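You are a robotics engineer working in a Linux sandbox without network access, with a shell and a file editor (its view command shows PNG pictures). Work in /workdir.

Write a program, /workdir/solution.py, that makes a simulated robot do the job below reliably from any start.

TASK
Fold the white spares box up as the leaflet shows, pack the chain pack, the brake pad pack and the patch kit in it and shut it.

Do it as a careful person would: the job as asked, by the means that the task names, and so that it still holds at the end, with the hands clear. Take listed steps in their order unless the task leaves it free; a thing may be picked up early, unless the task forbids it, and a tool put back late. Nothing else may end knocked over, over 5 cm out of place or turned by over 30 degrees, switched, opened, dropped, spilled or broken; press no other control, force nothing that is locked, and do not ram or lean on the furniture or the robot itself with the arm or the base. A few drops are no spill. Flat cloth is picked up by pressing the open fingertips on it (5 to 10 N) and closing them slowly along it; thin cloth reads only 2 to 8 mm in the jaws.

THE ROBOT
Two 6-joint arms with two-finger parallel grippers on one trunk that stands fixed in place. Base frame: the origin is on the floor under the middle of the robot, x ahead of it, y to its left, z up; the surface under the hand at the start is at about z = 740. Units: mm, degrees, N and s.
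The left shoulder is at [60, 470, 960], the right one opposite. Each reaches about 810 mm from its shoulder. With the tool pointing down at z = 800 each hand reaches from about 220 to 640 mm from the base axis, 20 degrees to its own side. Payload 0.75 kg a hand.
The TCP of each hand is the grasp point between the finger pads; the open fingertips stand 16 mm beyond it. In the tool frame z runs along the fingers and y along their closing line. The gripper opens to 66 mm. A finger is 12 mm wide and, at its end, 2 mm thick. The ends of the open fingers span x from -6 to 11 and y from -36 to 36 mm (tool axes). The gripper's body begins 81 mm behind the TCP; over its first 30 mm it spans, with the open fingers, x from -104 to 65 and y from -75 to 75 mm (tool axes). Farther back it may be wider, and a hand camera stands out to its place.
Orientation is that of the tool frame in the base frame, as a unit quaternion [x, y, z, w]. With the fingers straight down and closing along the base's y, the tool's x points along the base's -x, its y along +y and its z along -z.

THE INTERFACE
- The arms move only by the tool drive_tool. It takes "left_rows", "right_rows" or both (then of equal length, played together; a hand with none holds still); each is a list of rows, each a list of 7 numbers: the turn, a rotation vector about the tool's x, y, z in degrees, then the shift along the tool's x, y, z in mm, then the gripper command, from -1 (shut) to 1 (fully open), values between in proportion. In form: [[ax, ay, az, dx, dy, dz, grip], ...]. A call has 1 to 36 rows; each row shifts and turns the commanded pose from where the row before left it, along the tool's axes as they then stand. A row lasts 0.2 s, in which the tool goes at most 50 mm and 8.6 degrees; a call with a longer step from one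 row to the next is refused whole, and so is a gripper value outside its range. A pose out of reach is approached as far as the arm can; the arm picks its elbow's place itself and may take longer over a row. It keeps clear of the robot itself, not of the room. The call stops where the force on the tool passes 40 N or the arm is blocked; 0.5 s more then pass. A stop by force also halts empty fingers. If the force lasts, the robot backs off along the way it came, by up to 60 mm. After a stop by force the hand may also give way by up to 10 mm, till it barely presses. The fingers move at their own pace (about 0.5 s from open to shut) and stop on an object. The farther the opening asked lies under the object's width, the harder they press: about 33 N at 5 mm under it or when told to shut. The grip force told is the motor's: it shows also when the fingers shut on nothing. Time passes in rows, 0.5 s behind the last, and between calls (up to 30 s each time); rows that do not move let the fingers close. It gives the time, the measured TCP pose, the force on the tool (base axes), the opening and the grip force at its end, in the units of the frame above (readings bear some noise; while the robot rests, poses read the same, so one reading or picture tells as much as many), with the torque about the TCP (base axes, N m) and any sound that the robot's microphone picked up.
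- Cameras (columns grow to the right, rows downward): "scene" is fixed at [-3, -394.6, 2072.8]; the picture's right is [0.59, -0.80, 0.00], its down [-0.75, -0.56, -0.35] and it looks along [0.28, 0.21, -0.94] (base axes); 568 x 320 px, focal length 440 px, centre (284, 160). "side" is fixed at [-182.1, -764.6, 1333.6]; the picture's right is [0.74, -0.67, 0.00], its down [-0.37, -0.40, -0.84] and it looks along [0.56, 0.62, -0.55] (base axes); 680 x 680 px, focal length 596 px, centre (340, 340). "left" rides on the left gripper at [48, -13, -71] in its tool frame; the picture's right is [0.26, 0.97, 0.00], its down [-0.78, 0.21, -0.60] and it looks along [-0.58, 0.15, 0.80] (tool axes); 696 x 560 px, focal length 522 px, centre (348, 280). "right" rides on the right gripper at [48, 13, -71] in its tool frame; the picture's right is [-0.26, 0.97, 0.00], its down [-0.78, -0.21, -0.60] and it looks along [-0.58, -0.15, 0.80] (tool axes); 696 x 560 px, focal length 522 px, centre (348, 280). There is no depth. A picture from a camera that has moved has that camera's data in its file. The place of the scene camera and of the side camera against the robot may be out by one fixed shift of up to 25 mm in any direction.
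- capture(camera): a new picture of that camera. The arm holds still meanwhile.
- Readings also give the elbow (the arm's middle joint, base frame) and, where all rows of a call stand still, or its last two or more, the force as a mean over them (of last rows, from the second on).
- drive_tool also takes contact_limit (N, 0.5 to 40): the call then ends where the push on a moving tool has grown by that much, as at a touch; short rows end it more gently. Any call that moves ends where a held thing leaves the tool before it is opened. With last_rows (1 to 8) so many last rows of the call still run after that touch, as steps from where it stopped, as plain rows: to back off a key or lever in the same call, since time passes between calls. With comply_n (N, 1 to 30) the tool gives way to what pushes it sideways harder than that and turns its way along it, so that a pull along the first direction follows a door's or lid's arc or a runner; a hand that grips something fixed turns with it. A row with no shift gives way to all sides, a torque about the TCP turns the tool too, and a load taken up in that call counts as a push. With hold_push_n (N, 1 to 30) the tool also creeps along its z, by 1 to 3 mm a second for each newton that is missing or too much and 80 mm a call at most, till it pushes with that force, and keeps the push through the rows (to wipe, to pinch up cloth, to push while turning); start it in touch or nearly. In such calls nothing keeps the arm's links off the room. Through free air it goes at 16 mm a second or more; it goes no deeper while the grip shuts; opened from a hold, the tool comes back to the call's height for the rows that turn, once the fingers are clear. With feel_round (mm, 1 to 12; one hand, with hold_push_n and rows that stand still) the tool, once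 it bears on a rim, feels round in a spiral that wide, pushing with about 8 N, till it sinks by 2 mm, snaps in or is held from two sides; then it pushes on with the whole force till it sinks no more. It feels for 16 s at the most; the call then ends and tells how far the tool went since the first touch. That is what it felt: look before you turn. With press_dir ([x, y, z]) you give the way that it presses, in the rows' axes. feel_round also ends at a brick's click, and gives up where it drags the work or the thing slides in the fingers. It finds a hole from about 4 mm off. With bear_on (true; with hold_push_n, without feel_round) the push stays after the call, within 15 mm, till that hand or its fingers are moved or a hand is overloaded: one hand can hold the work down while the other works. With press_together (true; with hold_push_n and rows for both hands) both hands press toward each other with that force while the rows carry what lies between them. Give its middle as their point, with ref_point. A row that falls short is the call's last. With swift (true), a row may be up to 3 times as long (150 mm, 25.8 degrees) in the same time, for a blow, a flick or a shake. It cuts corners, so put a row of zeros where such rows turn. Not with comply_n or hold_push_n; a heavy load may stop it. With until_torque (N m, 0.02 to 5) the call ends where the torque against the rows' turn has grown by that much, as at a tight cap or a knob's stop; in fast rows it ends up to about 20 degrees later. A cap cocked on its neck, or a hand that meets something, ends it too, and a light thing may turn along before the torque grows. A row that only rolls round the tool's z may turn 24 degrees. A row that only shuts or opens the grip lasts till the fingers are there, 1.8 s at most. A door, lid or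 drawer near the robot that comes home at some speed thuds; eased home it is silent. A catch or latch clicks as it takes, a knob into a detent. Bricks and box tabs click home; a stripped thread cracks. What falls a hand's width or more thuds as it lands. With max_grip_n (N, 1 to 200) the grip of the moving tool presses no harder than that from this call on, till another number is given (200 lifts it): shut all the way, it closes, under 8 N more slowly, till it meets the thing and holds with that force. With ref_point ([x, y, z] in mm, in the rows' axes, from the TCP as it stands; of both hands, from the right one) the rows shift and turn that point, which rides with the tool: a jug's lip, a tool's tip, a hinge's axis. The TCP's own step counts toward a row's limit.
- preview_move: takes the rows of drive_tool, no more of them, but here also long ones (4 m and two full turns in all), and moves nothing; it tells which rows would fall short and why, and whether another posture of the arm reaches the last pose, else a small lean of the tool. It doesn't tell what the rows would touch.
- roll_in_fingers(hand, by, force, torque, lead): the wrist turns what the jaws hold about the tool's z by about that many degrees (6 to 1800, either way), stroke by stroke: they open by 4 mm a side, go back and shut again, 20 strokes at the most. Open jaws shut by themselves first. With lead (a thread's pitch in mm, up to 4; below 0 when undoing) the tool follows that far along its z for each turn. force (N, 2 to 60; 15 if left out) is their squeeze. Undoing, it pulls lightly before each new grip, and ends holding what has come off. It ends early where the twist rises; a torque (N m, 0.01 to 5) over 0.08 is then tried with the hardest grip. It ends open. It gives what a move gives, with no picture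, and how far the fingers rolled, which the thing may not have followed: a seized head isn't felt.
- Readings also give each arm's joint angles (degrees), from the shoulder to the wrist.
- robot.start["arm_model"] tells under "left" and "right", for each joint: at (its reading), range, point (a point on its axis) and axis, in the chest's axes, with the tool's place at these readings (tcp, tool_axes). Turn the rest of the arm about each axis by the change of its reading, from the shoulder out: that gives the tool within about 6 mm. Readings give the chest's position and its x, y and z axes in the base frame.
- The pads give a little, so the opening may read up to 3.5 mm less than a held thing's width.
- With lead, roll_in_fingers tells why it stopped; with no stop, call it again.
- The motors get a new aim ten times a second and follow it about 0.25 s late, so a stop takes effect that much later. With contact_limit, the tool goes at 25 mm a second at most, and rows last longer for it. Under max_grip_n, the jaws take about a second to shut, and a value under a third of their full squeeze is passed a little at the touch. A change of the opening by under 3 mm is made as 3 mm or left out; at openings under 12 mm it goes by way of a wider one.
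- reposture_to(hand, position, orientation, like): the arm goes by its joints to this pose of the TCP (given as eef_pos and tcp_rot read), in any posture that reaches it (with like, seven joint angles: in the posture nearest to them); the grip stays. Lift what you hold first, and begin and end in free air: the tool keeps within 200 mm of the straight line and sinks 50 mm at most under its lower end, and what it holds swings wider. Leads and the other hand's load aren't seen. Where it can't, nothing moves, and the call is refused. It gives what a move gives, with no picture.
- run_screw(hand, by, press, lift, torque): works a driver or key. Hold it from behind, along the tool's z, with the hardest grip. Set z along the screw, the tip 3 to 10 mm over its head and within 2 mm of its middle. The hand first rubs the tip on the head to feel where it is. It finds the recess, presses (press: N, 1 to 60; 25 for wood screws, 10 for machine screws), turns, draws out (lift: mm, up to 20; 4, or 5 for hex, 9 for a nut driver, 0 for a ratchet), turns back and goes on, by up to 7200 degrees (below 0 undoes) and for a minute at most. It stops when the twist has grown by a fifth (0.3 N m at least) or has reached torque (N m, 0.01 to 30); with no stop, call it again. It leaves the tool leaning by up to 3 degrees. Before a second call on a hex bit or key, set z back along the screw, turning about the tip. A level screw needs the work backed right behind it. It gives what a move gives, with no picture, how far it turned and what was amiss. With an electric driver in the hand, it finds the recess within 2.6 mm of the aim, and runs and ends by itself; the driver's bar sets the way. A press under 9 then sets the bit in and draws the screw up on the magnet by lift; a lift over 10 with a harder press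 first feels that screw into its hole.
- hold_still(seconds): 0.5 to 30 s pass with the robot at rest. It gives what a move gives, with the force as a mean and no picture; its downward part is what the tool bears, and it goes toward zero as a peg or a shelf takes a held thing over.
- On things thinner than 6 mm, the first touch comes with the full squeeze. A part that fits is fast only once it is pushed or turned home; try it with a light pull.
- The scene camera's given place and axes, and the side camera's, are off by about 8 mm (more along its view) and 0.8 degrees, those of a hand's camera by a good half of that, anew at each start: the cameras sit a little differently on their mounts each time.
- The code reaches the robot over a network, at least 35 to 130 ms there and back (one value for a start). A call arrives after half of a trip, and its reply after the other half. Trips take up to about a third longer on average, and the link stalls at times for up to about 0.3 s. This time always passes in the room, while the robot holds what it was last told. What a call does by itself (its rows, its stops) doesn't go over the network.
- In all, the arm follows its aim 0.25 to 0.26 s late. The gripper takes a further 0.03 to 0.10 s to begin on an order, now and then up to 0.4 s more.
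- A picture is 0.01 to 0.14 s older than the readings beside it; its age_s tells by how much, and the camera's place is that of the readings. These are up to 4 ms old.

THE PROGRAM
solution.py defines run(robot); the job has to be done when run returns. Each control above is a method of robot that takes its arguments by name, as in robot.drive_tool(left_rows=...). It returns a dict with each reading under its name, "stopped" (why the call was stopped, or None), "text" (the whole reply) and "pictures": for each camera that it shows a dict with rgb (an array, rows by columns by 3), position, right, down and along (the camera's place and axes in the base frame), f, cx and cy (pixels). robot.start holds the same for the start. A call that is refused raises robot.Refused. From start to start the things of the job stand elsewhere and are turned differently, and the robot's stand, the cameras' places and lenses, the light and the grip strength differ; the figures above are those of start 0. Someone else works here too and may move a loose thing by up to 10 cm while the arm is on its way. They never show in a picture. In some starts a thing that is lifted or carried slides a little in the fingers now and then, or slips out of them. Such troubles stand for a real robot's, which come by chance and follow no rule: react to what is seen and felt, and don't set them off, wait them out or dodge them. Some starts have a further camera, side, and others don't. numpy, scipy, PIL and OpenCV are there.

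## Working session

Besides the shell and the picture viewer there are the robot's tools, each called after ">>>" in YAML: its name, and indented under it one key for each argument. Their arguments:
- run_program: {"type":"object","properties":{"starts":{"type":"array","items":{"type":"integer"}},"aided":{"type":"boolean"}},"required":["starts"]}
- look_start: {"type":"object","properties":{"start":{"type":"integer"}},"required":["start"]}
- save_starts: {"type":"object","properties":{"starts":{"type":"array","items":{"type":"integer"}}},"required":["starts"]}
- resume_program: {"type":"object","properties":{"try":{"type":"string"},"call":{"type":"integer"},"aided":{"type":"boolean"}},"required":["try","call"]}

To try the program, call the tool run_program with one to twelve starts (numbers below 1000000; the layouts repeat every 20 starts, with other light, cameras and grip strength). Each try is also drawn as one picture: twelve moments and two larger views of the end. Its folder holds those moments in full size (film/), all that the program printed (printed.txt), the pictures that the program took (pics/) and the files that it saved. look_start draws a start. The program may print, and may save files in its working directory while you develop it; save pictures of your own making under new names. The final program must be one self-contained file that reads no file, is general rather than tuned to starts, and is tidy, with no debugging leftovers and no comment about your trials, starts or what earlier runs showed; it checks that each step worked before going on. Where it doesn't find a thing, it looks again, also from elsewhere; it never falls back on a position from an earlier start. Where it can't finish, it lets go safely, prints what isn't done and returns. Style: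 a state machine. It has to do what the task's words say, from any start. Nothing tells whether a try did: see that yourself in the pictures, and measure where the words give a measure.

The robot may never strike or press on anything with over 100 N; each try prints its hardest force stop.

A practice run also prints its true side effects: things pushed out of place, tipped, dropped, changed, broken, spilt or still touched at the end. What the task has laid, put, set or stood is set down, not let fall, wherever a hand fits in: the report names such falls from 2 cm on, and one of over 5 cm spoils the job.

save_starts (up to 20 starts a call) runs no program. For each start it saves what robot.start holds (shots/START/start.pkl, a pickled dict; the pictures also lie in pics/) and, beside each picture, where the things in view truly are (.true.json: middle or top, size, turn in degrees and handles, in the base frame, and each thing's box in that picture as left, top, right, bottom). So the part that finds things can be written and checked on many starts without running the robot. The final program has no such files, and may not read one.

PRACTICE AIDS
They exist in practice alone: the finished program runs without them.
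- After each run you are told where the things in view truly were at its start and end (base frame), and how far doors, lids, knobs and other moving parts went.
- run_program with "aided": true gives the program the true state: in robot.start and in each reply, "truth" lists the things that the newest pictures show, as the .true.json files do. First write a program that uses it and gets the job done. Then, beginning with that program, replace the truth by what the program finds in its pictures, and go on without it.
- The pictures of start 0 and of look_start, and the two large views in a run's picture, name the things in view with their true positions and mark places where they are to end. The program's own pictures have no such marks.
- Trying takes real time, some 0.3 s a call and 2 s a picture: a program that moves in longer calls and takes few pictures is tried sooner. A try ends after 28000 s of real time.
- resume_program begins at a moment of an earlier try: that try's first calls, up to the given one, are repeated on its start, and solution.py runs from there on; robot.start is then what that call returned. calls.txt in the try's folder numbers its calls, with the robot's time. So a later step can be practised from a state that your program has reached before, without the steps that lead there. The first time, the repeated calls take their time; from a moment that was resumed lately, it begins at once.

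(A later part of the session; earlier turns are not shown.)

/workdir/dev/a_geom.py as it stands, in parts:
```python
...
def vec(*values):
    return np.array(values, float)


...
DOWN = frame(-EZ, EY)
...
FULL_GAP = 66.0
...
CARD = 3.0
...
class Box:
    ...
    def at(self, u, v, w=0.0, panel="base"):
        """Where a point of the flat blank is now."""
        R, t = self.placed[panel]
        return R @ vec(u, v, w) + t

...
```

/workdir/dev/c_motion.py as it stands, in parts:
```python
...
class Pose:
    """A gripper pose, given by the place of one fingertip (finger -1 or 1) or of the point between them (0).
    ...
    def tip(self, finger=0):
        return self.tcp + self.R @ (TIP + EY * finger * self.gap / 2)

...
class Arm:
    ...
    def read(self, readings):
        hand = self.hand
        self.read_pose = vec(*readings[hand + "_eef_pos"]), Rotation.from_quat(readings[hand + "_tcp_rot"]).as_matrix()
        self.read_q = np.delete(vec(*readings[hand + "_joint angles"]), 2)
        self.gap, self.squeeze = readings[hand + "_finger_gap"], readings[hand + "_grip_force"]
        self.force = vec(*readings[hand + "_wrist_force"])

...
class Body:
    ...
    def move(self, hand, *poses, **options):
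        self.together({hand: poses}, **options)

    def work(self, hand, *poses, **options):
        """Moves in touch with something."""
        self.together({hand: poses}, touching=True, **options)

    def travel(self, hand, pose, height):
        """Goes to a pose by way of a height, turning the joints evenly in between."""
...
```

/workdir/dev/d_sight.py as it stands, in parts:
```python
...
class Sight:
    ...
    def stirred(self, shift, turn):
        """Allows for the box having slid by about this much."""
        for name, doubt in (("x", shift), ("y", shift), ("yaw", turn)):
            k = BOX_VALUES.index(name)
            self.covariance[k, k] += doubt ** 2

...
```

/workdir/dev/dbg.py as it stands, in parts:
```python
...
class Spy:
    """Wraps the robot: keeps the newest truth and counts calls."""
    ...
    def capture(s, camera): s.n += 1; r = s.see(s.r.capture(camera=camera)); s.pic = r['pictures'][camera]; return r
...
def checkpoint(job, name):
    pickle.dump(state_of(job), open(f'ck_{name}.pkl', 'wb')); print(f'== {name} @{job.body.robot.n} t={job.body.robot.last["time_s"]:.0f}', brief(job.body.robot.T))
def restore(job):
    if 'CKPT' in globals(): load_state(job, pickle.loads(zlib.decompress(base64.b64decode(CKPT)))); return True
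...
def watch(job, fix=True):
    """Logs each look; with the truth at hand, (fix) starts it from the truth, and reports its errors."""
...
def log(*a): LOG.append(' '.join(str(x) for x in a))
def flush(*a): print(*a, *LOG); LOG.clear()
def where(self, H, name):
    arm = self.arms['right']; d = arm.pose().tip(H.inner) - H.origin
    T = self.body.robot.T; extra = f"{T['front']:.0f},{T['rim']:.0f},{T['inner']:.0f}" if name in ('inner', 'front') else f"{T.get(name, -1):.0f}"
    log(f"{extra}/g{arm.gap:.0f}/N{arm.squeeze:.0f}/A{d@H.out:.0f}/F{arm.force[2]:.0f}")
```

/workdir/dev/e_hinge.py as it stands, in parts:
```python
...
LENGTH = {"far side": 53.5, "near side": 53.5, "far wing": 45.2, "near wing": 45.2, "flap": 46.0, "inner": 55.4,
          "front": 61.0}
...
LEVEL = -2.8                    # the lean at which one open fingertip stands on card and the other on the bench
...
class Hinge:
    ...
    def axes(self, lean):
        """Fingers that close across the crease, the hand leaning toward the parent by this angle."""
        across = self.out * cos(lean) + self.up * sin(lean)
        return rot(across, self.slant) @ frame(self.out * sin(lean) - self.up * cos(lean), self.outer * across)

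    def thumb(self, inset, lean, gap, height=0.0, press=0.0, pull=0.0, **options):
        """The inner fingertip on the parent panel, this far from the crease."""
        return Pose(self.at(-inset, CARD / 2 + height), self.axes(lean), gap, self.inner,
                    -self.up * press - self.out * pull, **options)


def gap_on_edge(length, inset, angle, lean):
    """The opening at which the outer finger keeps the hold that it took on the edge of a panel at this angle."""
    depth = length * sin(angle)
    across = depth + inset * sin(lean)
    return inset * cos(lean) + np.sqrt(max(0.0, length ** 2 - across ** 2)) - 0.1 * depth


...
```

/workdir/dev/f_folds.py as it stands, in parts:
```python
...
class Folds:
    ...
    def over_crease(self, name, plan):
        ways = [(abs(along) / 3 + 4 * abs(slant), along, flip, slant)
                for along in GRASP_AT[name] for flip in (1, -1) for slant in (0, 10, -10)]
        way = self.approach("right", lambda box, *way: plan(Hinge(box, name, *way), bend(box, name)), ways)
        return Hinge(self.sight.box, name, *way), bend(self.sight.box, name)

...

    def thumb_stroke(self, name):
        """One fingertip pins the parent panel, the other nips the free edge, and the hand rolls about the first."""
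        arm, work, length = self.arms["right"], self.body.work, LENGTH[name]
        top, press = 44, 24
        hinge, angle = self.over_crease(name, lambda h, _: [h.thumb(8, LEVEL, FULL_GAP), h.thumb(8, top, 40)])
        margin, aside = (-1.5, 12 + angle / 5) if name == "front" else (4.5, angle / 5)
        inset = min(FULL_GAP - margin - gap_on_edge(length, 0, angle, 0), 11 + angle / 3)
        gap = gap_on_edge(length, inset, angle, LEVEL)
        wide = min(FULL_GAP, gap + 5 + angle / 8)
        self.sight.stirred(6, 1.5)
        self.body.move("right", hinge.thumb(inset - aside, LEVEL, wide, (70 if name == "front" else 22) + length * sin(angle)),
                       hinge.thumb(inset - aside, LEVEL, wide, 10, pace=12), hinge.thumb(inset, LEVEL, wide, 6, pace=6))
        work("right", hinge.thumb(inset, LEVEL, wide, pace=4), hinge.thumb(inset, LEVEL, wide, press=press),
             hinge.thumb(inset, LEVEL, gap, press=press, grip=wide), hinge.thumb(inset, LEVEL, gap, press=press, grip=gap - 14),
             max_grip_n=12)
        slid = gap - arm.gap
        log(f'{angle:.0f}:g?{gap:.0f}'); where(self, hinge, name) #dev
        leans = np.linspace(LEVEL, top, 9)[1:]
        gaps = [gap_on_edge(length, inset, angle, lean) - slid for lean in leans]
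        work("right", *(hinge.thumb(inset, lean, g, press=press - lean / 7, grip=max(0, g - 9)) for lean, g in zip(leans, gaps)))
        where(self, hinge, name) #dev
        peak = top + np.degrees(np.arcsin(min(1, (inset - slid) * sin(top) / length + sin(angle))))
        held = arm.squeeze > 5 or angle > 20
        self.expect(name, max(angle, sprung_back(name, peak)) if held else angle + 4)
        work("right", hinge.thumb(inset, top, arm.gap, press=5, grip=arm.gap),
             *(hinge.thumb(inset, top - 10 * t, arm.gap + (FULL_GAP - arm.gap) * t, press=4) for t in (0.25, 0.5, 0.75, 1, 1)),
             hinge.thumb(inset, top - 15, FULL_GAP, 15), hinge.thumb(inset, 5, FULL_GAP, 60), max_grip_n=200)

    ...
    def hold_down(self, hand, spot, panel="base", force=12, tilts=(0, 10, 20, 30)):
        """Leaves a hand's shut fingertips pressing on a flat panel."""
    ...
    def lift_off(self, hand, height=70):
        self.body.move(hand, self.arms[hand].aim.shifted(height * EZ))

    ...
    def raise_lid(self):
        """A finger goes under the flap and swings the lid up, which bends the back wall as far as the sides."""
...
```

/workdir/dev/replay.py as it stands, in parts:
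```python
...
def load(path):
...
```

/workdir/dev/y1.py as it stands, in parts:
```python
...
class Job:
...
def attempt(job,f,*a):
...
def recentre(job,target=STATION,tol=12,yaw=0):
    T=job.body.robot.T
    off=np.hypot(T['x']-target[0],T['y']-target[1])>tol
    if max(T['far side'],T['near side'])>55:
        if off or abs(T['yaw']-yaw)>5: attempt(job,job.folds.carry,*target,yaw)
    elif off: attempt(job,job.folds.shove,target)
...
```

```bash
cd /workdir; cat dev/dbg.py; cat dev/y1.py; cat dev/scan.py; cat dev/build.sh; head -c 5000 runs/050_start0/printed.txt
```

```text
# ---- development helpers
import base64, json, pickle, time, zlib
from PIL import Image
np.set_printoptions(suppress=True, precision=1, linewidth=200)
TRUE_NAMES = {'front wall': 'front', 'wall top': 'rim', 'inner wall': 'inner', 'back wall': 'back', 'lid': 'lid', 'lid flap': 'flap',
              'left side': 'far side', 'right side': 'near side', 'left front ear': 'far front ear', 'left back ear': 'far back ear',
              'right front ear': 'near front ear', 'right back ear': 'near back ear', 'left lid wing': 'far wing', 'right lid wing': 'near wing'}
SHORT = {n: ''.join(w[0] for w in n.split()).upper() if ' ' in n else n for n in CREASES}
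def true_values(things):
    v = {}; piv = {}
    for t in things or []:
        n = t['name'].replace('white spares box', '').strip()
        if n == '' and 'centre' in t:
            v.update(x=t['centre'][0], y=t['centre'][1], yaw=wrap(t['yaw'] + 180), tilt=t['tilt'])
        elif n in TRUE_NAMES: v[TRUE_NAMES[n]] = t['now']; piv[TRUE_NAMES[n]] = np.array(t['pivot'])
    if 'x' in v and not v['tilt']:
        b = Box(**{k: x for k, x in v.items() if k != 'tilt'})
        P = [(b.crease(n)[0][:2], p[:2], b.crease(n)[1][:2]) for n, p in piv.items() if n in ('front', 'back', 'far side', 'near side') or
             (abs(v.get('back', 9)) + abs(v.get('lid', 9)) < 1 and n in ('lid', 'flap', 'far wing', 'near wing'))]
        A = [[1, 0, 0], [0, 1, 0], [0, 0, 1]]; y = [0, 0, 0]
        for m, p, a in P:
            d = m - b.origin[:2]
            for nrm in [vec(-a[1], a[0])] + ([a] if abs((p - m) @ a) < 3 else []):
                A.append([*nrm, np.radians(nrm @ (-d[1], d[0]))]); y.append((p - m) @ nrm)
        s = np.linalg.lstsq(np.array(A), np.array(y), rcond=None)[0]
        v['x'] += s[0]; v['y'] += s[1]; v['yaw'] += s[2]
    return v
def brief(v):
    return ' '.join(f"{SHORT.get(k,k)}={x:.0f}" for k, x in v.items() if k in ('x', 'y', 'yaw') or (k not in ('z','roll','pitch') and abs(x) > 1.5))
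def overlay(view, fit, name=None):
    im = np.ascontiguousarray((view.rgb * np.where(view.hidden > 0, .7, 1)[..., None]).astype(np.uint8))
    e, hit = fit.edges, fit.hit
    for i, q in enumerate(view.project(place(fit.box, e.panel, e.flat))):
        c = ((255, 0, 0) if e.polarity[i] else (255, 0, 255)) if not hit[i] else (0, 200, 0) if e.polarity[i] else (0, 120, 255)
        cv2.circle(im, (int(q[0]), int(q[1])), 2 if view.rgb.shape[0] > 400 else 0, c, -1)
    if name: Image.fromarray(im).save(name)
    return im


class Spy:
    """Wraps the robot: keeps the newest truth and counts calls."""
    def __init__(s, robot):
        s.r = robot; s.start = robot.start; s.Refused = robot.Refused; s.T = {}; s.last = robot.start; s.things = {}; s.n = 0; s.pic = None
        s.see(robot.start)
    def see(s, reply):
        s.fresh = true_values(reply.get('truth')); s.T.update(s.fresh)
        for t in reply.get('truth') or []: s.things[t['name']] = t
        return reply
    def capture(s, camera): s.n += 1; r = s.see(s.r.capture(camera=camera)); s.pic = r['pictures'][camera]; return r
    def drive_tool(s, **k): s.n += 1; s.last = s.see(s.r.drive_tool(**k)); return s.last
    def hold_still(s, **k): s.n += 1; s.last = s.see(s.r.hold_still(**k)); return s.last
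    def reposture_to(s, **k): s.n += 1; s.last = s.see(s.r.reposture_to(**k)); return s.last
    def __getattr__(s, n): return getattr(s.r, n)

def state_of(job):
    S = job.sight
    return dict(n=job.body.robot.n, T=dict(job.body.robot.T), sight={k: copy.deepcopy(v) for k, v in S.__dict__.items() if k not in ('body', 'look')},
                job={k: copy.deepcopy(v) for k, v in job.__dict__.items() if isinstance(v, (dict, list, set, int, float, str, tuple, np.ndarray)) and k not in ('arms',)},
                arms={h: {k: (dict(v.__dict__) if k == 'aim' else copy.deepcopy(v)) for k, v in a.__dict__.items()} for h, a in job.body.arms.items()})
def load_state(job, st):
    job.body.robot.n = st['n']; job.body.robot.T = {**st['T'], **job.body.robot.T}; job.sight.__dict__.update(st['sight']); job.__dict__.update(st['job'])
    for h, a in job.body.arms.items():
        for k, v in st['arms'][h].items():
            if k == 'aim': a.aim.__dict__.update(v)
            else: setattr(a, k, v)
def checkpoint(job, name):
    pickle.dump(state_of(job), open(f'ck_{name}.pkl', 'wb')); print(f'== {name} @{job.body.robot.n} t={job.body.robot.last["time_s"]:.0f}', brief(job.body.robot.T))
def restore(job):
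    if 'CKPT' in globals(): load_state(job, pickle.loads(zlib.decompress(base64.b64decode(CKPT)))); return True
def take_truth(job):
    S = job.sight
    for k, x in job.body.robot.T.items():
        if k in ('x', 'y', 'yaw'):
            if abs(S.box[k] - x) > (4 if k != 'yaw' else 1.5) or S.doubt(k) > 3: S.expect(k, x, 3 if k != 'yaw' else 1)
        elif k != 'tilt' and (abs(S.box[k] - x) > 1 or S.doubt(k) > 2): S.expect(k, x, 1.5)
def watch(job, fix=True):
    """Logs each look; with the truth at hand, (fix) starts it from the truth, and reports its errors."""
    S, r, look = job.sight, job.body.robot, job.sight.look
    def spy_look(camera, *a, **k):
        st = state_of(job); capture = r.capture; shot = capture(camera=camera); r.capture = lambda camera: shot
        if fix and r.n > 4: take_truth(job)
        try: fit = look(camera, *a, **k)
        finally: del r.capture
        pic = {k: (cv2.imencode('.png', v)[1] if k == 'rgb' else v) for k, v in r.pic.items()}
        pickle.dump(dict(state=st, camera=camera, args=(a, k), pic=pic, T=dict(r.T), ok=bool(fit)), open(f'look_{r.n:03d}.pkl', 'wb'))
        err = {k: S.box[k] - x for k, x in r.T.items() if k != 'tilt' and abs(S.box[k] - x) > max(4 if k in 'xy' else 1.2 if k == 'yaw' else 4, 3 * S.doubt(k))}
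        if not fit or err: log(f'<{r.n}{camera[0]}', 'NOFIT' if not fit else ' '.join(f'{SHORT.get(k,k)}{x:+.0f}' for k, x in err.items()), '>')
        return fit or (fix and bool(r.T))
    S.look = spy_look
LOG = []
def log(*a): LOG.append(' '.join(str(x) for x in a))
def flush(*a): print(*a, *LOG); LOG.clear()
def where(self, H, name):
    arm = self.arms['right']; d = arm.pose().tip(H.inner) - H.origin
    T = self.body.robot.T; extra = f"{T['front']:.0f},{T['rim']:.0f},{T['inner']:.0f}" if name in ('inner', 'front') else f"{T.get(name, -1):.0f}"
    log(f"{extra}/g{arm.gap:.0f}/N{arm.squeeze:.0f}/A{d@H.out:.0f}/F{arm.force[2]:.0f}")
PARK=Pose(vec(300,250,950),DOWN,66)
class Job:
    def __init__(s, robot):
        s.body = Body(robot); s.sight = Sight(s.body); s.arms = s.body.arms; s.folds = Folds(s.body, s.sight)
    def survey(job):
        S, body = job.sight, job.body
        S.look('scene',(200,180,12),(6,3,2)); [S.learn_mount(h) for h in HANDS]; S.look('right',(56,9,8),(32,16,8,4,3))
        [body.anchor(h) for h in HANDS]
        for u,v,spin in ((0,190,0),(-40,200,70),(0,200,-60)):
            tip=S.box.at(u,v,150); body.travel('left',Pose(tip,leaning('left',tip,22,spin),66),890); S.look('left',(24,4,6))
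        body.travel('left',PARK,900)
        for u,v,spin in ((20,60,90),(20,-120,-80),(-40,0,0)):
            body.travel('right',Pose(S.box.at(u,v,170),rot(EZ,spin)@DOWN,66),900)
            S.look('right',(24,4,6))
def attempt(job,f,*a):
    r=job.body.robot; body=job.body
    try: f(*a)
    except Setback as e:
        log('!!',str(e)[:70])
        for h in HANDS:
            p=body.arms[h].pose()
            if p.tip()[2]<830:
                p=Pose(p.tip(),p.R,p.gap,grip=min(66,p.gap+15)); body.work(h,p,p.shifted(-p.R[:,2]*50),max_grip_n=200); body.anchor(h)
        job.sight.stirred(10,2)
    flush(f.__name__[:5],a[0],'->',r.T.get(a[0]) if isinstance(a[0],str) else brief(r.T))
def recentre(job,target=STATION,tol=12,yaw=0):
    T=job.body.robot.T
    off=np.hypot(T['x']-target[0],T['y']-target[1])>tol
    if max(T['far side'],T['near side'])>55:
        if off or abs(T['yaw']-yaw)>5: attempt(job,job.folds.carry,*target,yaw)
    elif off: attempt(job,job.folds.shove,target)
def run(robot):
    job=Job(Spy(robot)); watch(job); r=job.body.robot; F=job.folds
    restore(job); T=r.T
    for name,place,yaw,up in (('far wing',vec(400,-140),-18,88),('near wing',vec(400,-140),6,88),('flap',vec(380,-140),0,0)):
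        recentre(job,place,25,yaw)
        for k in range(8):
            if T[name]<(36 if up else 25): attempt(job,F.thumb_stroke,name)
            elif T[name]<up: attempt(job,F.fold_over,name,160)
        checkpoint(job,name.replace(' ',''))
    recentre(job,vec(345,-125),10,-3)
    checkpoint(job,'flaps')
    F.hold_down('left',(0,20),tilts=(20,25)); F.raise_lid(); F.lift_off('left',100); flush()
    checkpoint(job,'raised')
"""offline reach scans: cost(op,args,box)"""
import sys,glob,types
src=''.join(open(f).read() for f in sorted(glob.glob('/workdir/dev/[a-h]_*.py'))+['/workdir/dev/dbg.py']); exec(compile(src,'sol','exec'))
class Got(Exception): pass
def arm(h):
    a=Arm.__new__(Arm); a.hand=h; return a
def cost(op,args,box):
    F=Folds.__new__(Folds); F.arms={h:arm(h) for h in HANDS}; F.sight=types.SimpleNamespace(box=box)
    def travel(*a): raise Got()
    F.body=types.SimpleNamespace(travel=travel,work=None); LOG.clear()
    try: getattr(F,op)(*args)
    except Got: return LOG[-1].strip('[] ')
    except Setback: return '-'
def table(ops,base,xs,ys,yaws=(0,)):
    for x in xs:
        for y in ys:
            for yaw in yaws:
                print(x,y,yaw,' | '.join(cost(op,a,Box(**{**base,'x':x,'y':y,'yaw':yaw})).ljust(14) for op,*a in ops))
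def plans(op,args,box):
    """the plan and ways of an op"""
    F=Folds.__new__(Folds); F.arms={h:arm(h) for h in HANDS}; F.sight=types.SimpleNamespace(box=box); F.body=types.SimpleNamespace(work=None); out=[]
    def ap(hand,plan,ways,height=100): out.extend([hand,plan,ways,height]); raise Got()
    F.approach=ap
    try: getattr(F,op)(*args)
    except Got: return out
def why(op,args,box):
    hand,plan,ways,height=plans(op,args,box); A=arm(hand)
    for toll,*way in ways:
        P=plan(box,*way); P=[P[0].shifted(height*EZ)]+P; c=A.strain(P)
        if c<np.inf: q=A.follow(P); print(way,round(c),'q',q.min(0).round(),q.max(0).round()); continue
        k=next(k for k in range(1,len(P)+1) if A.follow(P[:k]) is None)-1
        q=joints_for(hand,P[k].tcp,P[k].R); q0=A.follow(P[:k]) if k else None
        print(way,'fails at',k,'of',len(P),None if q is None else q.round(),'prev',None if q0 is None else q0[-1].round(),(GRIPPER_BODY[hand]@P[k].R.T+P[k].tcp)[:,2].min().round())
#!/bin/bash
# build.sh extra.py [checkpoint.pkl]
cd /workdir/dev; cat [a-h]_*.py dbg.py $1 > ../solution.py
if [ -n "$2" ]; then python3 - $2 <<'P' >> ../solution.py
import sys,base64,zlib,pickle
d=open('/workdir/runs/'+sys.argv[1],'rb').read(); print('CKPT =',base64.b64encode(zlib.compress(d))); print('resume at call',pickle.loads(d)['n'],file=sys.stderr)
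P
fi
python3 -m py_compile ../solution.py
carry 400.0 -> x=392 y=-138 yaw=-17 front=90 FS=90 NS=90 rim=88 inner=91 FFE=90 FBE=80 NFE=90 NBE=81 [9 1 0 -1 0 ] g1.8
thumb far wing -> 0.1 [111 17 -1 0 ] -0:g?56 0/g56/N10/A-11/F18 0/g42/N0/A-11/F23
thumb far wing -> 0.1 [112 17 -1 0 ] 0:g?56 0/g56/N10/A-10/F19 0/g42/N0/A-10/F24
thumb far wing -> 0.1 [112 17 -1 0 ] 0:g?56 0/g56/N10/A-11/F20 0/g43/N0/A-11/F25
thumb far wing -> 0.2 [112 17 -1 0 ] 0:g?56 0/g56/N10/A-11/F21 0/g43/N0/A-10/F23
thumb far wing -> 0.4 [112 17 -1 0 ] 0:g?56 0/g55/N10/A-11/F21 0/g41/N0/A-10/F26
thumb far wing -> 0.5 [112 17 -1 0 ] 0:g?56 0/g56/N10/A-11/F20 0/g43/N0/A-9/F26
thumb far wing -> 2.2 [113 17 -1 0 ] 0:g?56 1/g55/N10/A-10/F20 2/g40/N0/A-10/F22
thumb far wing -> 9.9 [113 17 -1 0 ] 2:g?57 3/g55/N10/A-10/F21 10/g42/N0/A-9/F22
== farwing @295 t=757 x=396 y=-141 yaw=-17 front=90 FS=90 NS=90 rim=88 inner=91 FFE=90 FBE=80 NFE=90 NBE=81 FW=10
carry 400.0 -> x=395 y=-138 yaw=1 front=90 FS=90 NS=90 rim=88 inner=91 FFE=90 FBE=80 NFE=90 NBE=81 FW=10 [13 1 0 1 0 ] <297r NOFIT > g1.8
thumb near wing -> 26.1 [41 -17 -1 0 ] -0:g?56 0/g56/N10/A-12/F31 58/g49/N6/A-11/F27
thumb near wing -> 54.6 [46 -17 -1 0 ] 26:g?59 26/g57/N9/A-20/F28 109/g30/N0/A-20/F20
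fold_ near wing -> 95.1 [36 -17 -1 0 ] a38 pk160 159/g19/N0/A-37/F13
== nearwing @319 t=826 x=398 y=-137 yaw=2 front=90 FS=90 NS=90 rim=88 inner=91 FFE=90 FBE=80 NFE=90 NBE=81 FW=10 NW=95
thumb flap -> 5.4 [54 0 -1 0 ] 0:g?57 0/g56/N10/A-11/F27 5/g42/N0/A-10/F19
thumb flap -> 29.7 [54 0 -1 0 ] 6:g?58 6/g58/N10/A-12/F28 64/g49/N6/A-9/F24
== flap @331 t=862 x=398 y=-135 yaw=2 front=90 FS=90 NS=90 rim=88 inner=91 FFE=90 FBE=80 NFE=90 NBE=81 FW=10 NW=95 flap=30
carry 345.0 -> x=349 y=-125 yaw=-3 front=90 FS=90 NS=90 rim=88 inner=91 FFE=90 FBE=80 NFE=90 NBE=81 FW=10 NW=95 flap=30 [10 -1 0 -1 0 ] <333r NOFIT > g1.8
== flaps @337 t=874 x=349 y=-125 yaw=-3 front=90 FS=90 NS=90 rim=88 inner=91 FFE=90 FBE=80 NFE=90 NBE=81 FW=10 NW=95 flap=30
Traceback (most recent call last):
  File "solution.py", line 1420, in run
    F.hold_down('left',(0,20),tilts=(20,25)); F.raise_lid(); F.lift_off('left',100); flush()
    ~~~~~~~~~~~^^^^^^^^^^^^^^^^^^^^^^^^^^^^^
  File "solution.py", line 1095, in hold_down
    way = self.approach(hand, plan, [(k * 10 + abs(spin) / 3, tilt, spin) for k, tilt in enumerate(tilts) for spin in (0, 90, -90)])
  File "solution.py", line 952, in approach
    self.body.travel(hand, plan(self.sight.box, *way)[0].shifted(height * EZ), SAFE)
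    ~~~~~~~~~~~~~~~~^^^^^^^^^^^^^^^^^^^^^^^^^^^^^^^^^^^^^^^^^^^^^^^^^^^^^^^^^^^^^^^^
  File "solution.py", line 732, in travel
    self.move(hand, *way[1:], pose)
    ~~~~~~~~~^^^^^^^^^^^^^^^^^^^^^^
  File "solution.py", line 714, in move
    self.together({hand: poses}, **options)
    ~~~~~~~~~~~~~^^^^^^^^^^^^^^^^^^^^^^^^^^
  File "solution.py", line 711, in together
    self.play(steps, aims, touching, options)
    ~~~~~~~~~^^^^^^^^^^^^^^^^^^^^^^^^^^^^^^^^
  File "solution.py", line 693, in play
    raise Setback(reply["stopped"] or "a pose is out of reach")
<run_path>.Setback: a pose is out of reach
```

```bash
cd /workdir/dev; python3 - <<'P'
import re
s=open('f_folds.py').read()
s=s.replace('''    def thumb_stroke(self, name):''','''    def level(self, hinge, inset, gap, press):
        """Rocks from one fingertip to the other, to find the lean at which they stand on the card and on the bench."""
        arm, heights = self.arms["right"], []
        on_bench = Pose(hinge.at(gap - inset, -CARD / 2), hinge.axes(LEVEL - 3), gap, hinge.outer, -press * hinge.up, pace=4)
        for finger, pose in ((hinge.outer, on_bench), (hinge.inner, hinge.thumb(inset, LEVEL + 3, gap, press=press, pace=4))):
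            self.body.work("right", pose)
            heights.append(arm.pose().tip(finger) @ hinge.up)
            log(f'h{(arm.pose().tip(hinge.inner)-hinge.origin)@hinge.up:.1f},{(arm.pose().tip(hinge.outer)-hinge.origin)@hinge.up:.1f}') #dev
        return np.clip(np.degrees((heights[0] - heights[1]) / gap), LEVEL - 3, LEVEL + 3)

    def thumb_stroke(self, name):''')
s=s.replace('''        work("right", hinge.thumb(inset, LEVEL, wide, pace=4), hinge.thumb(inset, LEVEL, wide, press=press),
             hinge.thumb(inset, LEVEL, gap, press=press, grip=wide), hinge.thumb(inset, LEVEL, gap, press=press, grip=gap - 14),
             max_grip_n=12)
        slid = gap - arm.gap
        log(f'{angle:.0f}:g?{gap:.0f}'); where(self, hinge, name) #dev
        leans = np.linspace(LEVEL, top, 9)[1:]
''','''        work("right", hinge.thumb(inset, LEVEL, wide, pace=4))
        level = self.level(hinge, inset, wide, press) if angle < 4 else LEVEL
        work("right", hinge.thumb(inset, level, wide, press=press), hinge.thumb(inset, level, gap, press=press, grip=wide),
             hinge.thumb(inset, level, gap, press=press, grip=gap - 14), max_grip_n=12)
        slid = gap - arm.gap
        log(f'L{level:.1f} h{(arm.pose().tip(hinge.inner)-hinge.origin)@hinge.up:.1f},{(arm.pose().tip(hinge.outer)-hinge.origin)@hinge.up:.1f}') #dev
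        log(f'{angle:.0f}:g?{gap:.0f}'); where(self, hinge, name) #dev
        leans = np.linspace(level, top, 9)[1:]
''')
open('f_folds.py','w').write(s)
P
cat y0.py > y1.py; cat >> y1.py <<'P'
def run(robot):
    job=Job(Spy(robot)); watch(job); r=job.body.robot; F=job.folds
    restore(job); T=r.T
    for name,place,yaw,up in (('far wing',vec(400,-140),-18,88),('near wing',vec(400,-140),6,88),('flap',vec(380,-140),0,0)):
        recentre(job,place,25,yaw)
        for k in range(7):
            if T[name]<(36 if up else 25): attempt(job,F.thumb_stroke,name)
            elif T[name]<up: attempt(job,F.fold_over,name,160)
        checkpoint(job,name.replace(' ',''))
    recentre(job,vec(345,-125),10,-3)
    job.body.travel('right',Pose(vec(330,-430,900),DOWN,66),880)
    checkpoint(job,'flaps')
    try:
        F.hold_down('left',(0,20),tilts=(20,25)); checkpoint(job,'held'); F.raise_lid(); F.lift_off('left',100)
    finally: flush()
    checkpoint(job,'raised')
P
./build.sh y1.py 049_start0/ck_rolled.pkl
```

```text
resume at call 240
```

>>> resume_program:
  try: "049_start0"
  call: 240
  aided: true

```text
start 0: the program ran to its end; ended at 952 s after 150 calls; force stops 1, the hardest at 41 N; side effects: none; picture: runs/051_start0/film.png
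truly, at the start (base frame, mm): white spares box middle [374.0, -262.0, 741.0], turned -176.0 degrees; chain pack middle [496.0, 101.0, 759.0], turned -104.0 degrees; white spares box inside top [374.0, -264.0, 743.0], turned -176.0 degrees; brake pad pack middle [411.0, 125.0, 758.0], turned -108.0 degrees; patch kit middle [329.0, 148.0, 758.0], turned -111.0 degrees; spares board middle [411.0, 125.0, 744.0], turned -106.0 degrees; white spares box front wall middle [367.0, -154.0, 741.0], turned to -0.0 degrees (shut 90.0, open 0.0); white spares box left side middle [497.0, -254.0, 741.0], turned to 0.0 degrees (shut 90.0, open 0.0); white spares box back wall middle [381.0, -370.0, 741.0], turned to -0.0 degrees (shut 90.0, open 0.0); white spares box right side middle [251.0, -271.0, 741.0], turned to 0.0 degrees (shut 90.0, open 0.0); white spares box wall top middle [365.0, -124.0, 741.0], turned to -0.0 degrees (shut 90.0, open 0.0); white spares box inner wall middle [363.0, -95.0, 741.0], turned to -0.0 degrees (shut 90.0, open 0.0); white spares box left front ear middle [489.0, -146.0, 741.0], turned to -0.0 degrees (shut 90.0, open 0.0); white spares box left back ear middle [504.0, -361.0, 741.0], turned to 0.0 degrees (shut 90.0, open 0.0); white spares box right front ear middle [244.0, -163.0, 741.0], turned to -0.0 degrees (shut 90.0, open 0.0); white spares box right back ear middle [259.0, -378.0, 741.0], turned to 0.0 degrees (shut 90.0, open 0.0)
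truly, at the end (base frame, mm): white spares box middle [351.0, -123.0, 741.0], turned 177.0 degrees; chain pack middle [496.0, 101.0, 759.0], turned -104.0 degrees; white spares box inside top [351.0, -125.0, 743.0], turned 177.0 degrees; brake pad pack middle [411.0, 125.0, 758.0], turned -108.0 degrees; patch kit middle [329.0, 148.0, 758.0], turned -111.0 degrees; white spares box wall top middle [355.0, -45.0, 795.0], turned to 87.9 degrees (shut 90.0, open 0.0); white spares box inner wall middle [354.0, -49.0, 769.0], turned to 91.3 degrees (shut 90.0, open 0.0); white spares box front wall middle [355.0, -41.0, 768.0], turned to 89.5 degrees (shut 90.0, open 0.0); white spares box left front ear middle [422.0, -48.0, 768.0], turned to 89.6 degrees (shut 90.0, open 0.0); white spares box left side middle [447.0, -128.0, 768.0], turned to 89.6 degrees (shut 90.0, open 0.0); white spares box right side middle [254.0, -119.0, 768.0], turned to 89.9 degrees (shut 90.0, open 0.0); white spares box left back ear middle [415.0, -209.0, 768.0], turned to 80.7 degrees (shut 90.0, open 0.0); white spares box right back ear middle [279.0, -202.0, 768.0], turned to 81.5 degrees (shut 90.0, open 0.0); white spares box back wall middle [346.0, -231.0, 742.0], turned to 0.2 degrees (shut 90.0, open 0.0); white spares box lid flap middle [337.0, -423.0, 763.0], turned to 53.1 degrees (shut 90.0, open 0.0); white spares box right lid wing middle [250.0, -333.0, 764.0], turned to 94.7 degrees (shut 90.0, open 0.0)
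truly, parts that move: white spares box front wall turns from 90 (shut) to 0 (open) degrees: -0 at the start, -0 to 89.5 on the way, 89.5 at the end; white spares box left side turns from 90 (shut) to 0 (open) degrees: 0 at the start, 0 to 90 on the way, 89.6 at the end; white spares box back wall turns from 90 (shut) to 0 (open) degrees: -0 at the start, -0.1 to 0.7 on the way, 0.2 at the end; white spares box right side turns from 90 (shut) to 0 (open) degrees: 0 at the start, 0 to 89.9 on the way, 89.9 at the end; white spares box wall top turns from 90 (shut) to 0 (open) degrees: -0 at the start, -0 to 87.9 on the way, 87.9 at the end; white spares box inner wall turns from 90 (shut) to 0 (open) degrees: -0 at the start, -0 to 91.4 on the way, 91.3 at the end; white spares box left front ear turns from 90 (shut) to 0 (open) degrees: -0 at the start, -0 to 89.6 on the way, 89.6 at the end; white spares box left back ear turns from 90 (shut) to 0 (open) degrees: 0 at the start, 0 to 80.7 on the way, 80.7 at the end
 -> 0.1 [112 17 -1 0 ] h6.1,-0.5 h2.4,2.2 L-2.7 h2.3,-0.3 0:g?56 0/g58/N10/A-13/F21 0/g45/N0/A-12/F25
thumb far wing -> 0.1 [112 17 -1 0 ] h5.9,-0.4 h2.8,3.2 L-3.1 h2.3,-0.2 0:g?56 0/g55/N10/A-11/F18 0/g42/N0/A-11/F26
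thumb far wing -> 0.1 [112 17 -1 0 ] h5.7,-0.3 h2.5,2.9 L-2.7 h2.8,0.7 -0:g?56 0/g55/N9/A-11/F20 0/g42/N0/A-10/F20
== farwing @310 t=757 x=400 y=-140 yaw=-17 front=90 FS=90 NS=90 rim=88 inner=91 FFE=90 FBE=80 NFE=90 NBE=81
carry 400.0 -> x=397 y=-139 yaw=2 front=90 FS=90 NS=90 rim=88 inner=91 FFE=90 FBE=80 NFE=90 NBE=81 [13 1 0 1 0 ] <312r NOFIT > g1.8
thumb near wing -> 0.2 [41 -17 -1 0 ] h5.2,-0.7 h1.8,2.8 time_s: 781.8
left_eef_pos: [301.7, 249.8, 968.9]
left_tcp_rot: [-0.002, 1.0, -0.013, 0.006]
left_wrist_force: [0.1, -0.5, 0.7]
left_wrist_torque: [-0.02, 0.02, 0.0]
left_finger_gap: 66.1
left_grip_force: 0.1
left_joint angles: [41.9, -4.2, 0.0, 112.7, 0.7, 70 !! stopped in row 2 (right hand): the force on the tool passed its limit 
thumb near wing -> 25.1 [45 -17 -1 0 ] h5.8,-0.8 h1.9,2.3 L-2.5 h2.0,-0.1 -0:g?56 0/g55/N10/A-11/F23 55/g48/N7/A-8/F26
thumb near wing -> 49.4 [45 -17 -1 0 ] L-2.8 h1.6,-0.7 25:g?59 25/g56/N10/A-18/F27 95/g38/N6/A-18/F23
fold_ near wing -> 87.0 [36 -17 -1 0 ] a34 pk150 146/g21/N0/A-34/F12
fold_ near wing -> 94.7 [37 -17 -1 0 ] a50 pk160 158/g28/N0/A-49/F12
== nearwing @353 t=860 x=403 y=-137 yaw=2 front=90 FS=90 NS=90 rim=88 inner=91 FFE=90 FBE=80 NFE=90 NBE=81 NW=95
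thumb flap -> 24.6 [53 0 -1 0 ] h5.5,-0.7 h2.2,2.4 L-2.6 h1.7,-0.5 0:g?57 0/g56/N10/A-11/F24 56/g49/N6/A-8/F25
thumb flap -> 53.1 [53 0 -1 0 ] L-2.8 h2.1,-0.4 25:g?60 25/g57/N10/A-18/F27 106/g32/N0/A-17/F18
== flap @369 t=900 x=403 y=-133 yaw=2 front=90 FS=90 NS=90 rim=88 inner=91 FFE=90 FBE=80 NFE=90 NBE=81 NW=95 flap=53
carry 345.0 -> x=353 y=-127 yaw=-3 front=90 FS=90 NS=90 rim=88 inner=91 FFE=90 FBE=80 NFE=90 NBE=81 NW=95 flap=53 [11 -1 0 -1 0 ] <371r NOFIT > g1.8
== flaps @376 t=917 x=353 y=-127 yaw=-3 front=90 FS=90 NS=90 rim=88 inner=91 FFE=90 FBE=80 NFE=90 NBE=81 NW=95 flap=53
== held @380 t=924 x=353 y=-127 yaw=-3 front=90 FS=90 NS=90 rim=88 inner=91 FFE=90 FBE=80 NFE=90 NBE=81 NW=95 flap=53
[4 20 0 ] <378l NOFIT > [57 -1 0 ] x=353 y=-127 yaw=-3 front=90 FS=90 NS=90 rim=88 inner=91 FFE=90 FBE=81 NFE=90 NBE=82 NW=95 flap=53 x=353 y=-127 yaw=-3 front=90 FS=90 NS=90 rim=88 inner=91 FFE=90 FBE=81 NFE=90 NBE=82 NW=95 flap=53
== raised @390 t=952 x=351 y=-123 yaw=-3 front=90 FS=90 NS=90 rim=88 inner=91 FFE=90 FBE=81 NFE=90 NBE=82 NW=95 flap=53
```

View /workdir/runs/051_start0/film.png

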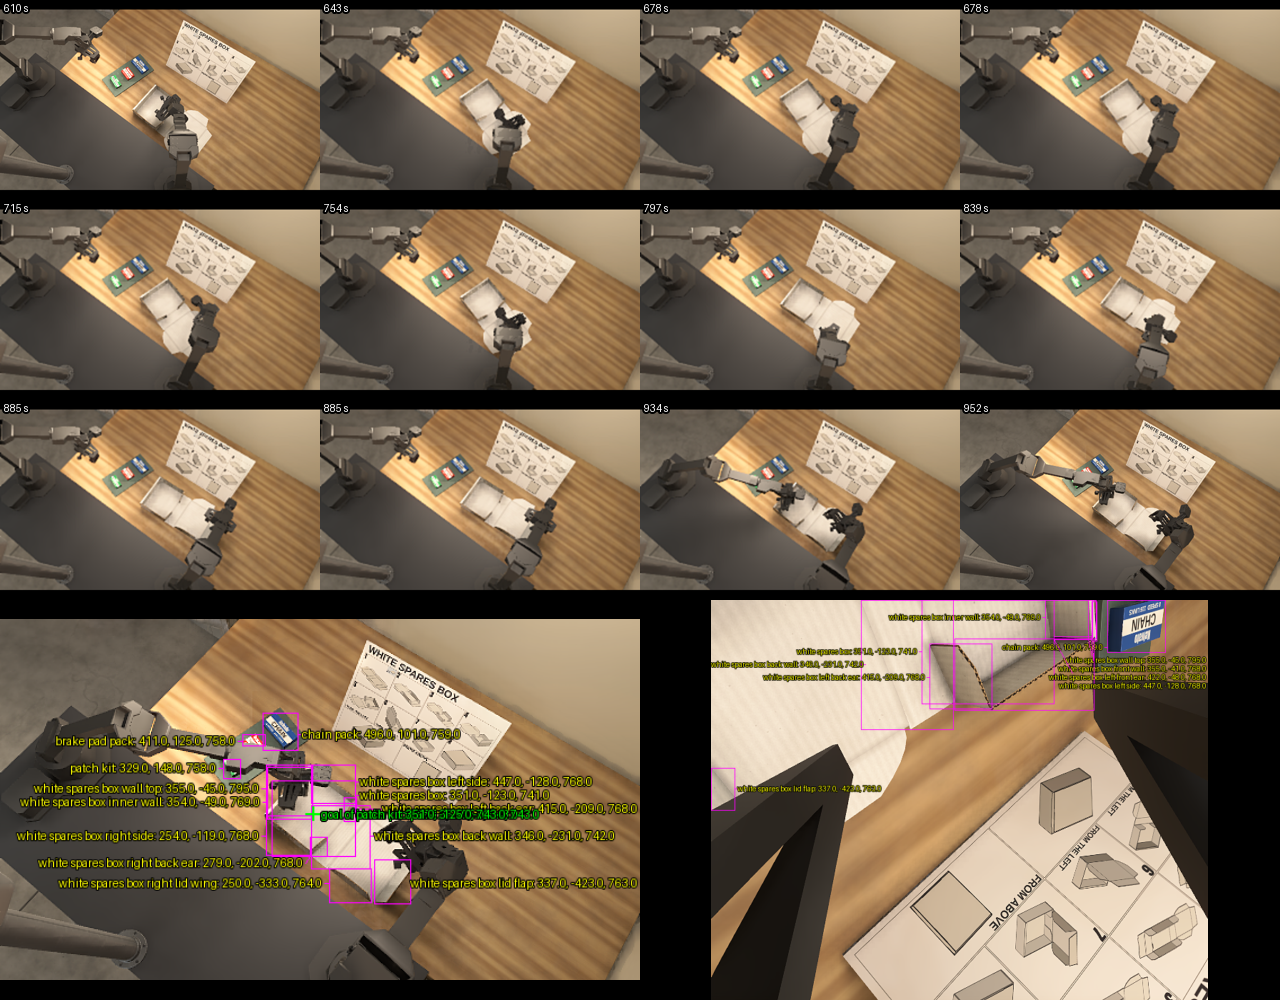

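```bash
cd /workdir/runs/051_start0; cut -c1-200 printed.txt | head -12; tail -22 calls.txt | cut -c1-160; ls pics | tail -12; cat /workdir/dev/crops.py
```

```text
carry 400.0 -> x=393 y=-138 yaw=-17 front=90 FS=90 NS=90 rim=88 inner=91 FFE=90 FBE=80 NFE=90 NBE=81 [9 1 0 -1 0 ] g1.8
thumb far wing -> 0.1 [111 17 -1 0 ] h5.9,-0.7 h1.7,1.9 L-2.3 h1.8,-0.1 -0:g?56 1/g57/N10/A-12/F18 0/g44/N0/A-12/F24
thumb far wing -> 0.1 [112 17 -1 0 ] h5.3,-0.7 h1.9,2.1 L-2.4 h2.0,0.0 0:g?56 0/g56/N10/A-10/F19 0/g42/N0/A-10/F22
thumb far wing -> 0.1 [112 17 -1 0 ] h5.8,-0.7 h2.1,2.2 L-2.5 h2.3,0.0 -0:g?56 0/g56/N10/A-12/F22 0/g43/N0/A-12/F29
thumb far wing -> 0.1 [112 17 -1 0 ] h6.0,-0.6 h2.3,2.2 L-2.6 h2.5,0.0 -0:g?56 0/g57/N10/A-13/F21 0/g44/N0/A-12/F28
thumb far wing -> 0.1 [112 17 -1 0 ] h6.1,-0.5 h2.4,2.2 L-2.7 h2.3,-0.3 0:g?56 0/g58/N10/A-13/F21 0/g45/N0/A-12/F25
thumb far wing -> 0.1 [112 17 -1 0 ] h5.9,-0.4 h2.8,3.2 L-3.1 h2.3,-0.2 0:g?56 0/g55/N10/A-11/F18 0/g42/N0/A-11/F26
thumb far wing -> 0.1 [112 17 -1 0 ] h5.7,-0.3 h2.5,2.9 L-2.7 h2.8,0.7 -0:g?56 0/g55/N9/A-11/F20 0/g42/N0/A-10/F20
== farwing @310 t=757 x=400 y=-140 yaw=-17 front=90 FS=90 NS=90 rim=88 inner=91 FFE=90 FBE=80 NFE=90 NBE=81
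carry 400.0 -> x=397 y=-139 yaw=2 front=90 FS=90 NS=90 rim=88 inner=91 FFE=90 FBE=80 NFE=90 NBE=81 [13 1 0 1 0 ] <312r NOFIT > g1.8
thumb near wing -> 0.2 [41 -17 -1 0 ] h5.2,-0.7 h1.8,2.8 time_s: 781.8
left_eef_pos: [301.7, 249.8, 968.9]
369 900.0 s drive_tool
370 905.2 s drive_tool
371 905.3 s capture
372 907.4 s drive_tool
373 908.5 s drive_tool
374 910.7 s drive_tool
375 911.9 s drive_tool
376 917.4 s drive_tool
377 921.3 s drive_tool
378 921.4 s capture
379 922.8 s drive_tool
380 924.4 s drive_tool
381 927.7 s drive_tool
382 927.7 s capture
383 929.7 s drive_tool
384 933.7 s drive_tool
385 937.5 s drive_tool
386 946.0 s hold_still
387 946.1 s capture
388 949.9 s drive_tool
389 950.8 s drive_tool
390 952.2 s drive_tool
413_right.json
413_right.png
423_right.json
423_right.png
430_right.json
430_right.png
437_left.json
437_left.png
441_right.json
441_right.png
447_side.json
447_side.png
"""crops.py run camera first last x0 y0 x1 y1 scale cols -> /tmp/a.png"""
import sys,glob
from PIL import Image,ImageDraw
run,cam,a,b=sys.argv[1:5]; box=tuple(map(int,sys.argv[5:9])); sc=float(sys.argv[9]); cols=int(sys.argv[10])
fs=sorted(glob.glob(f'/workdir/runs/{run}/pics/*{cam}.png'))[int(a):(int(b) or None)]
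ims=[Image.open(f).convert('RGB').crop(box) for f in fs]; ims=[i.resize((int(i.width*sc),int(i.height*sc)),Image.LANCZOS) for i in ims]
w,h=ims[0].size; W=Image.new('RGB',(w*cols,h*((len(ims)+cols-1)//cols)))
for k,i in enumerate(ims): ImageDraw.Draw(i).text((3,3),fs[k].split('/')[-1],fill=(255,255,0)); W.paste(i,(k%cols*w,k//cols*h))
W.save('/tmp/a.png')
```

View /workdir/runs/051_start0/pics/447_side.png

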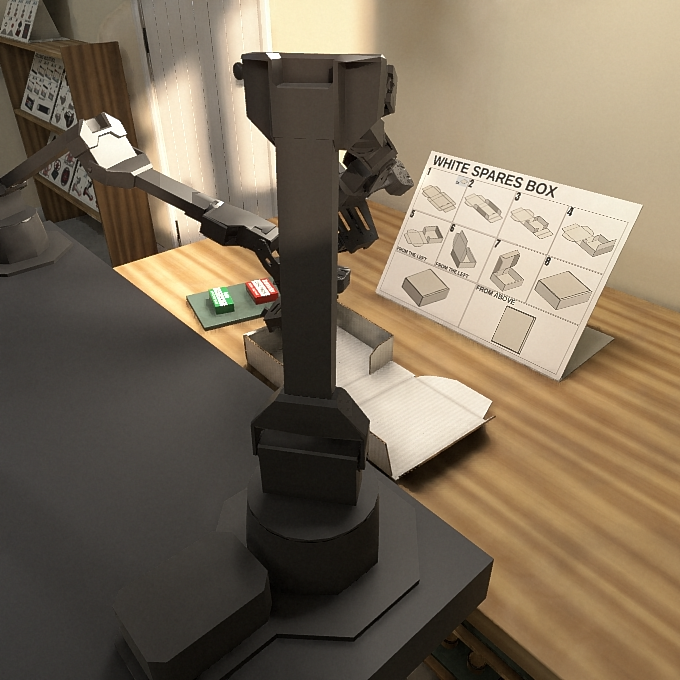

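```bash
cd /workdir/dev; python3 - <<'P'
s=open('build.sh').read()
s=s.replace("d=open('/workdir/runs/'+sys.argv[1],'rb').read();","d=pickle.load(open('/workdir/runs/'+sys.argv[1],'rb')); d=pickle.dumps(d.get('state',d));")
open('build.sh','w').write(s)
P
ls ../runs/051_start0/*.pkl | head -8
cat y0.py > y1.py; cat >> y1.py <<'P'
def stroke(self,name,squeeze,press,leans,lvl=LEVEL,top=30):
    arm, work, length = self.arms["right"], self.body.work, LENGTH[name]
    hinge, angle = self.over_crease(name, lambda h, _: [h.thumb(8, LEVEL, FULL_GAP), h.thumb(8, 44, 40)])
    inset=11; gap = gap_on_edge(length, inset, angle, LEVEL); wide=gap+5
    self.sight.stirred(6, 1.5)
    def show():
        p=arm.pose(); a,b=p.tip(hinge.inner)-hinge.origin,p.tip(hinge.outer)-hinge.origin
        log(f"\n  {self.body.robot.T[name]:.1f} g{arm.gap:.1f} N{arm.squeeze:.0f} A{a@hinge.out:.1f},{a@hinge.up:.1f} B{b@hinge.out:.1f},{b@hinge.up:.1f}",arm.force,f"x{self.body.robot.T['x']:.0f}")
    self.body.move("right", hinge.thumb(inset, lvl, wide, 22), hinge.thumb(inset, lvl, wide, 10, pace=12), hinge.thumb(inset, lvl, wide, 6, pace=6))
    work("right", hinge.thumb(inset, lvl, wide, pace=4), hinge.thumb(inset, lvl, wide, press=press), hinge.thumb(inset, lvl, gap, press=press, grip=wide),
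             hinge.thumb(inset, lvl, gap, press=press, grip=gap - 14), max_grip_n=squeeze)
    show(); self.body.robot.capture(camera='right')
    for group in leans:
        work("right", *(hinge.thumb(inset, lean, gap_on_edge(length, inset, angle, lean), press=press, grip=gap-14) for lean in group)); show()
    self.body.robot.capture(camera='right')
    lean=leans[-1][-1]
    work("right", hinge.thumb(inset, lean, arm.gap, press=5, grip=arm.gap), hinge.thumb(inset, lean, FULL_GAP, press=3), hinge.thumb(inset, 5, FULL_GAP, 60), max_grip_n=200)
def run(robot):
    job=Job(Spy(robot)); watch(job); r=job.body.robot; F=job.folds
    restore(job); T=r.T
    def far(*a): stroke(F,*a)
    attempt(job,far,'far wing',12,24,[[-1],[1],[3],[6],[9]])
    attempt(job,far,'far wing',17,24,[[-1],[1],[3],[6],[9]])
    attempt(job,far,'flap',12,24,[[-1],[1],[3],[6],[9]])
P
./build.sh y1.py 051_start0/look_248.pkl
```

```text
../runs/051_start0/ck_farwing.pkl
../runs/051_start0/ck_flap.pkl
../runs/051_start0/ck_flaps.pkl
../runs/051_start0/ck_held.pkl
../runs/051_start0/ck_nearwing.pkl
../runs/051_start0/ck_raised.pkl
../runs/051_start0/look_242.pkl
../runs/051_start0/look_249.pklTraceback (most recent call last):
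  File "<stdin>", line 2, in <module>
FileNotFoundError: [Errno 2] No such file or directory: '/workdir/runs/051_start0/look_248.pkl'
```

```bash
cd /workdir/dev; ./build.sh y1.py 051_start0/look_249.pkl
```

```text
resume at call 248
```

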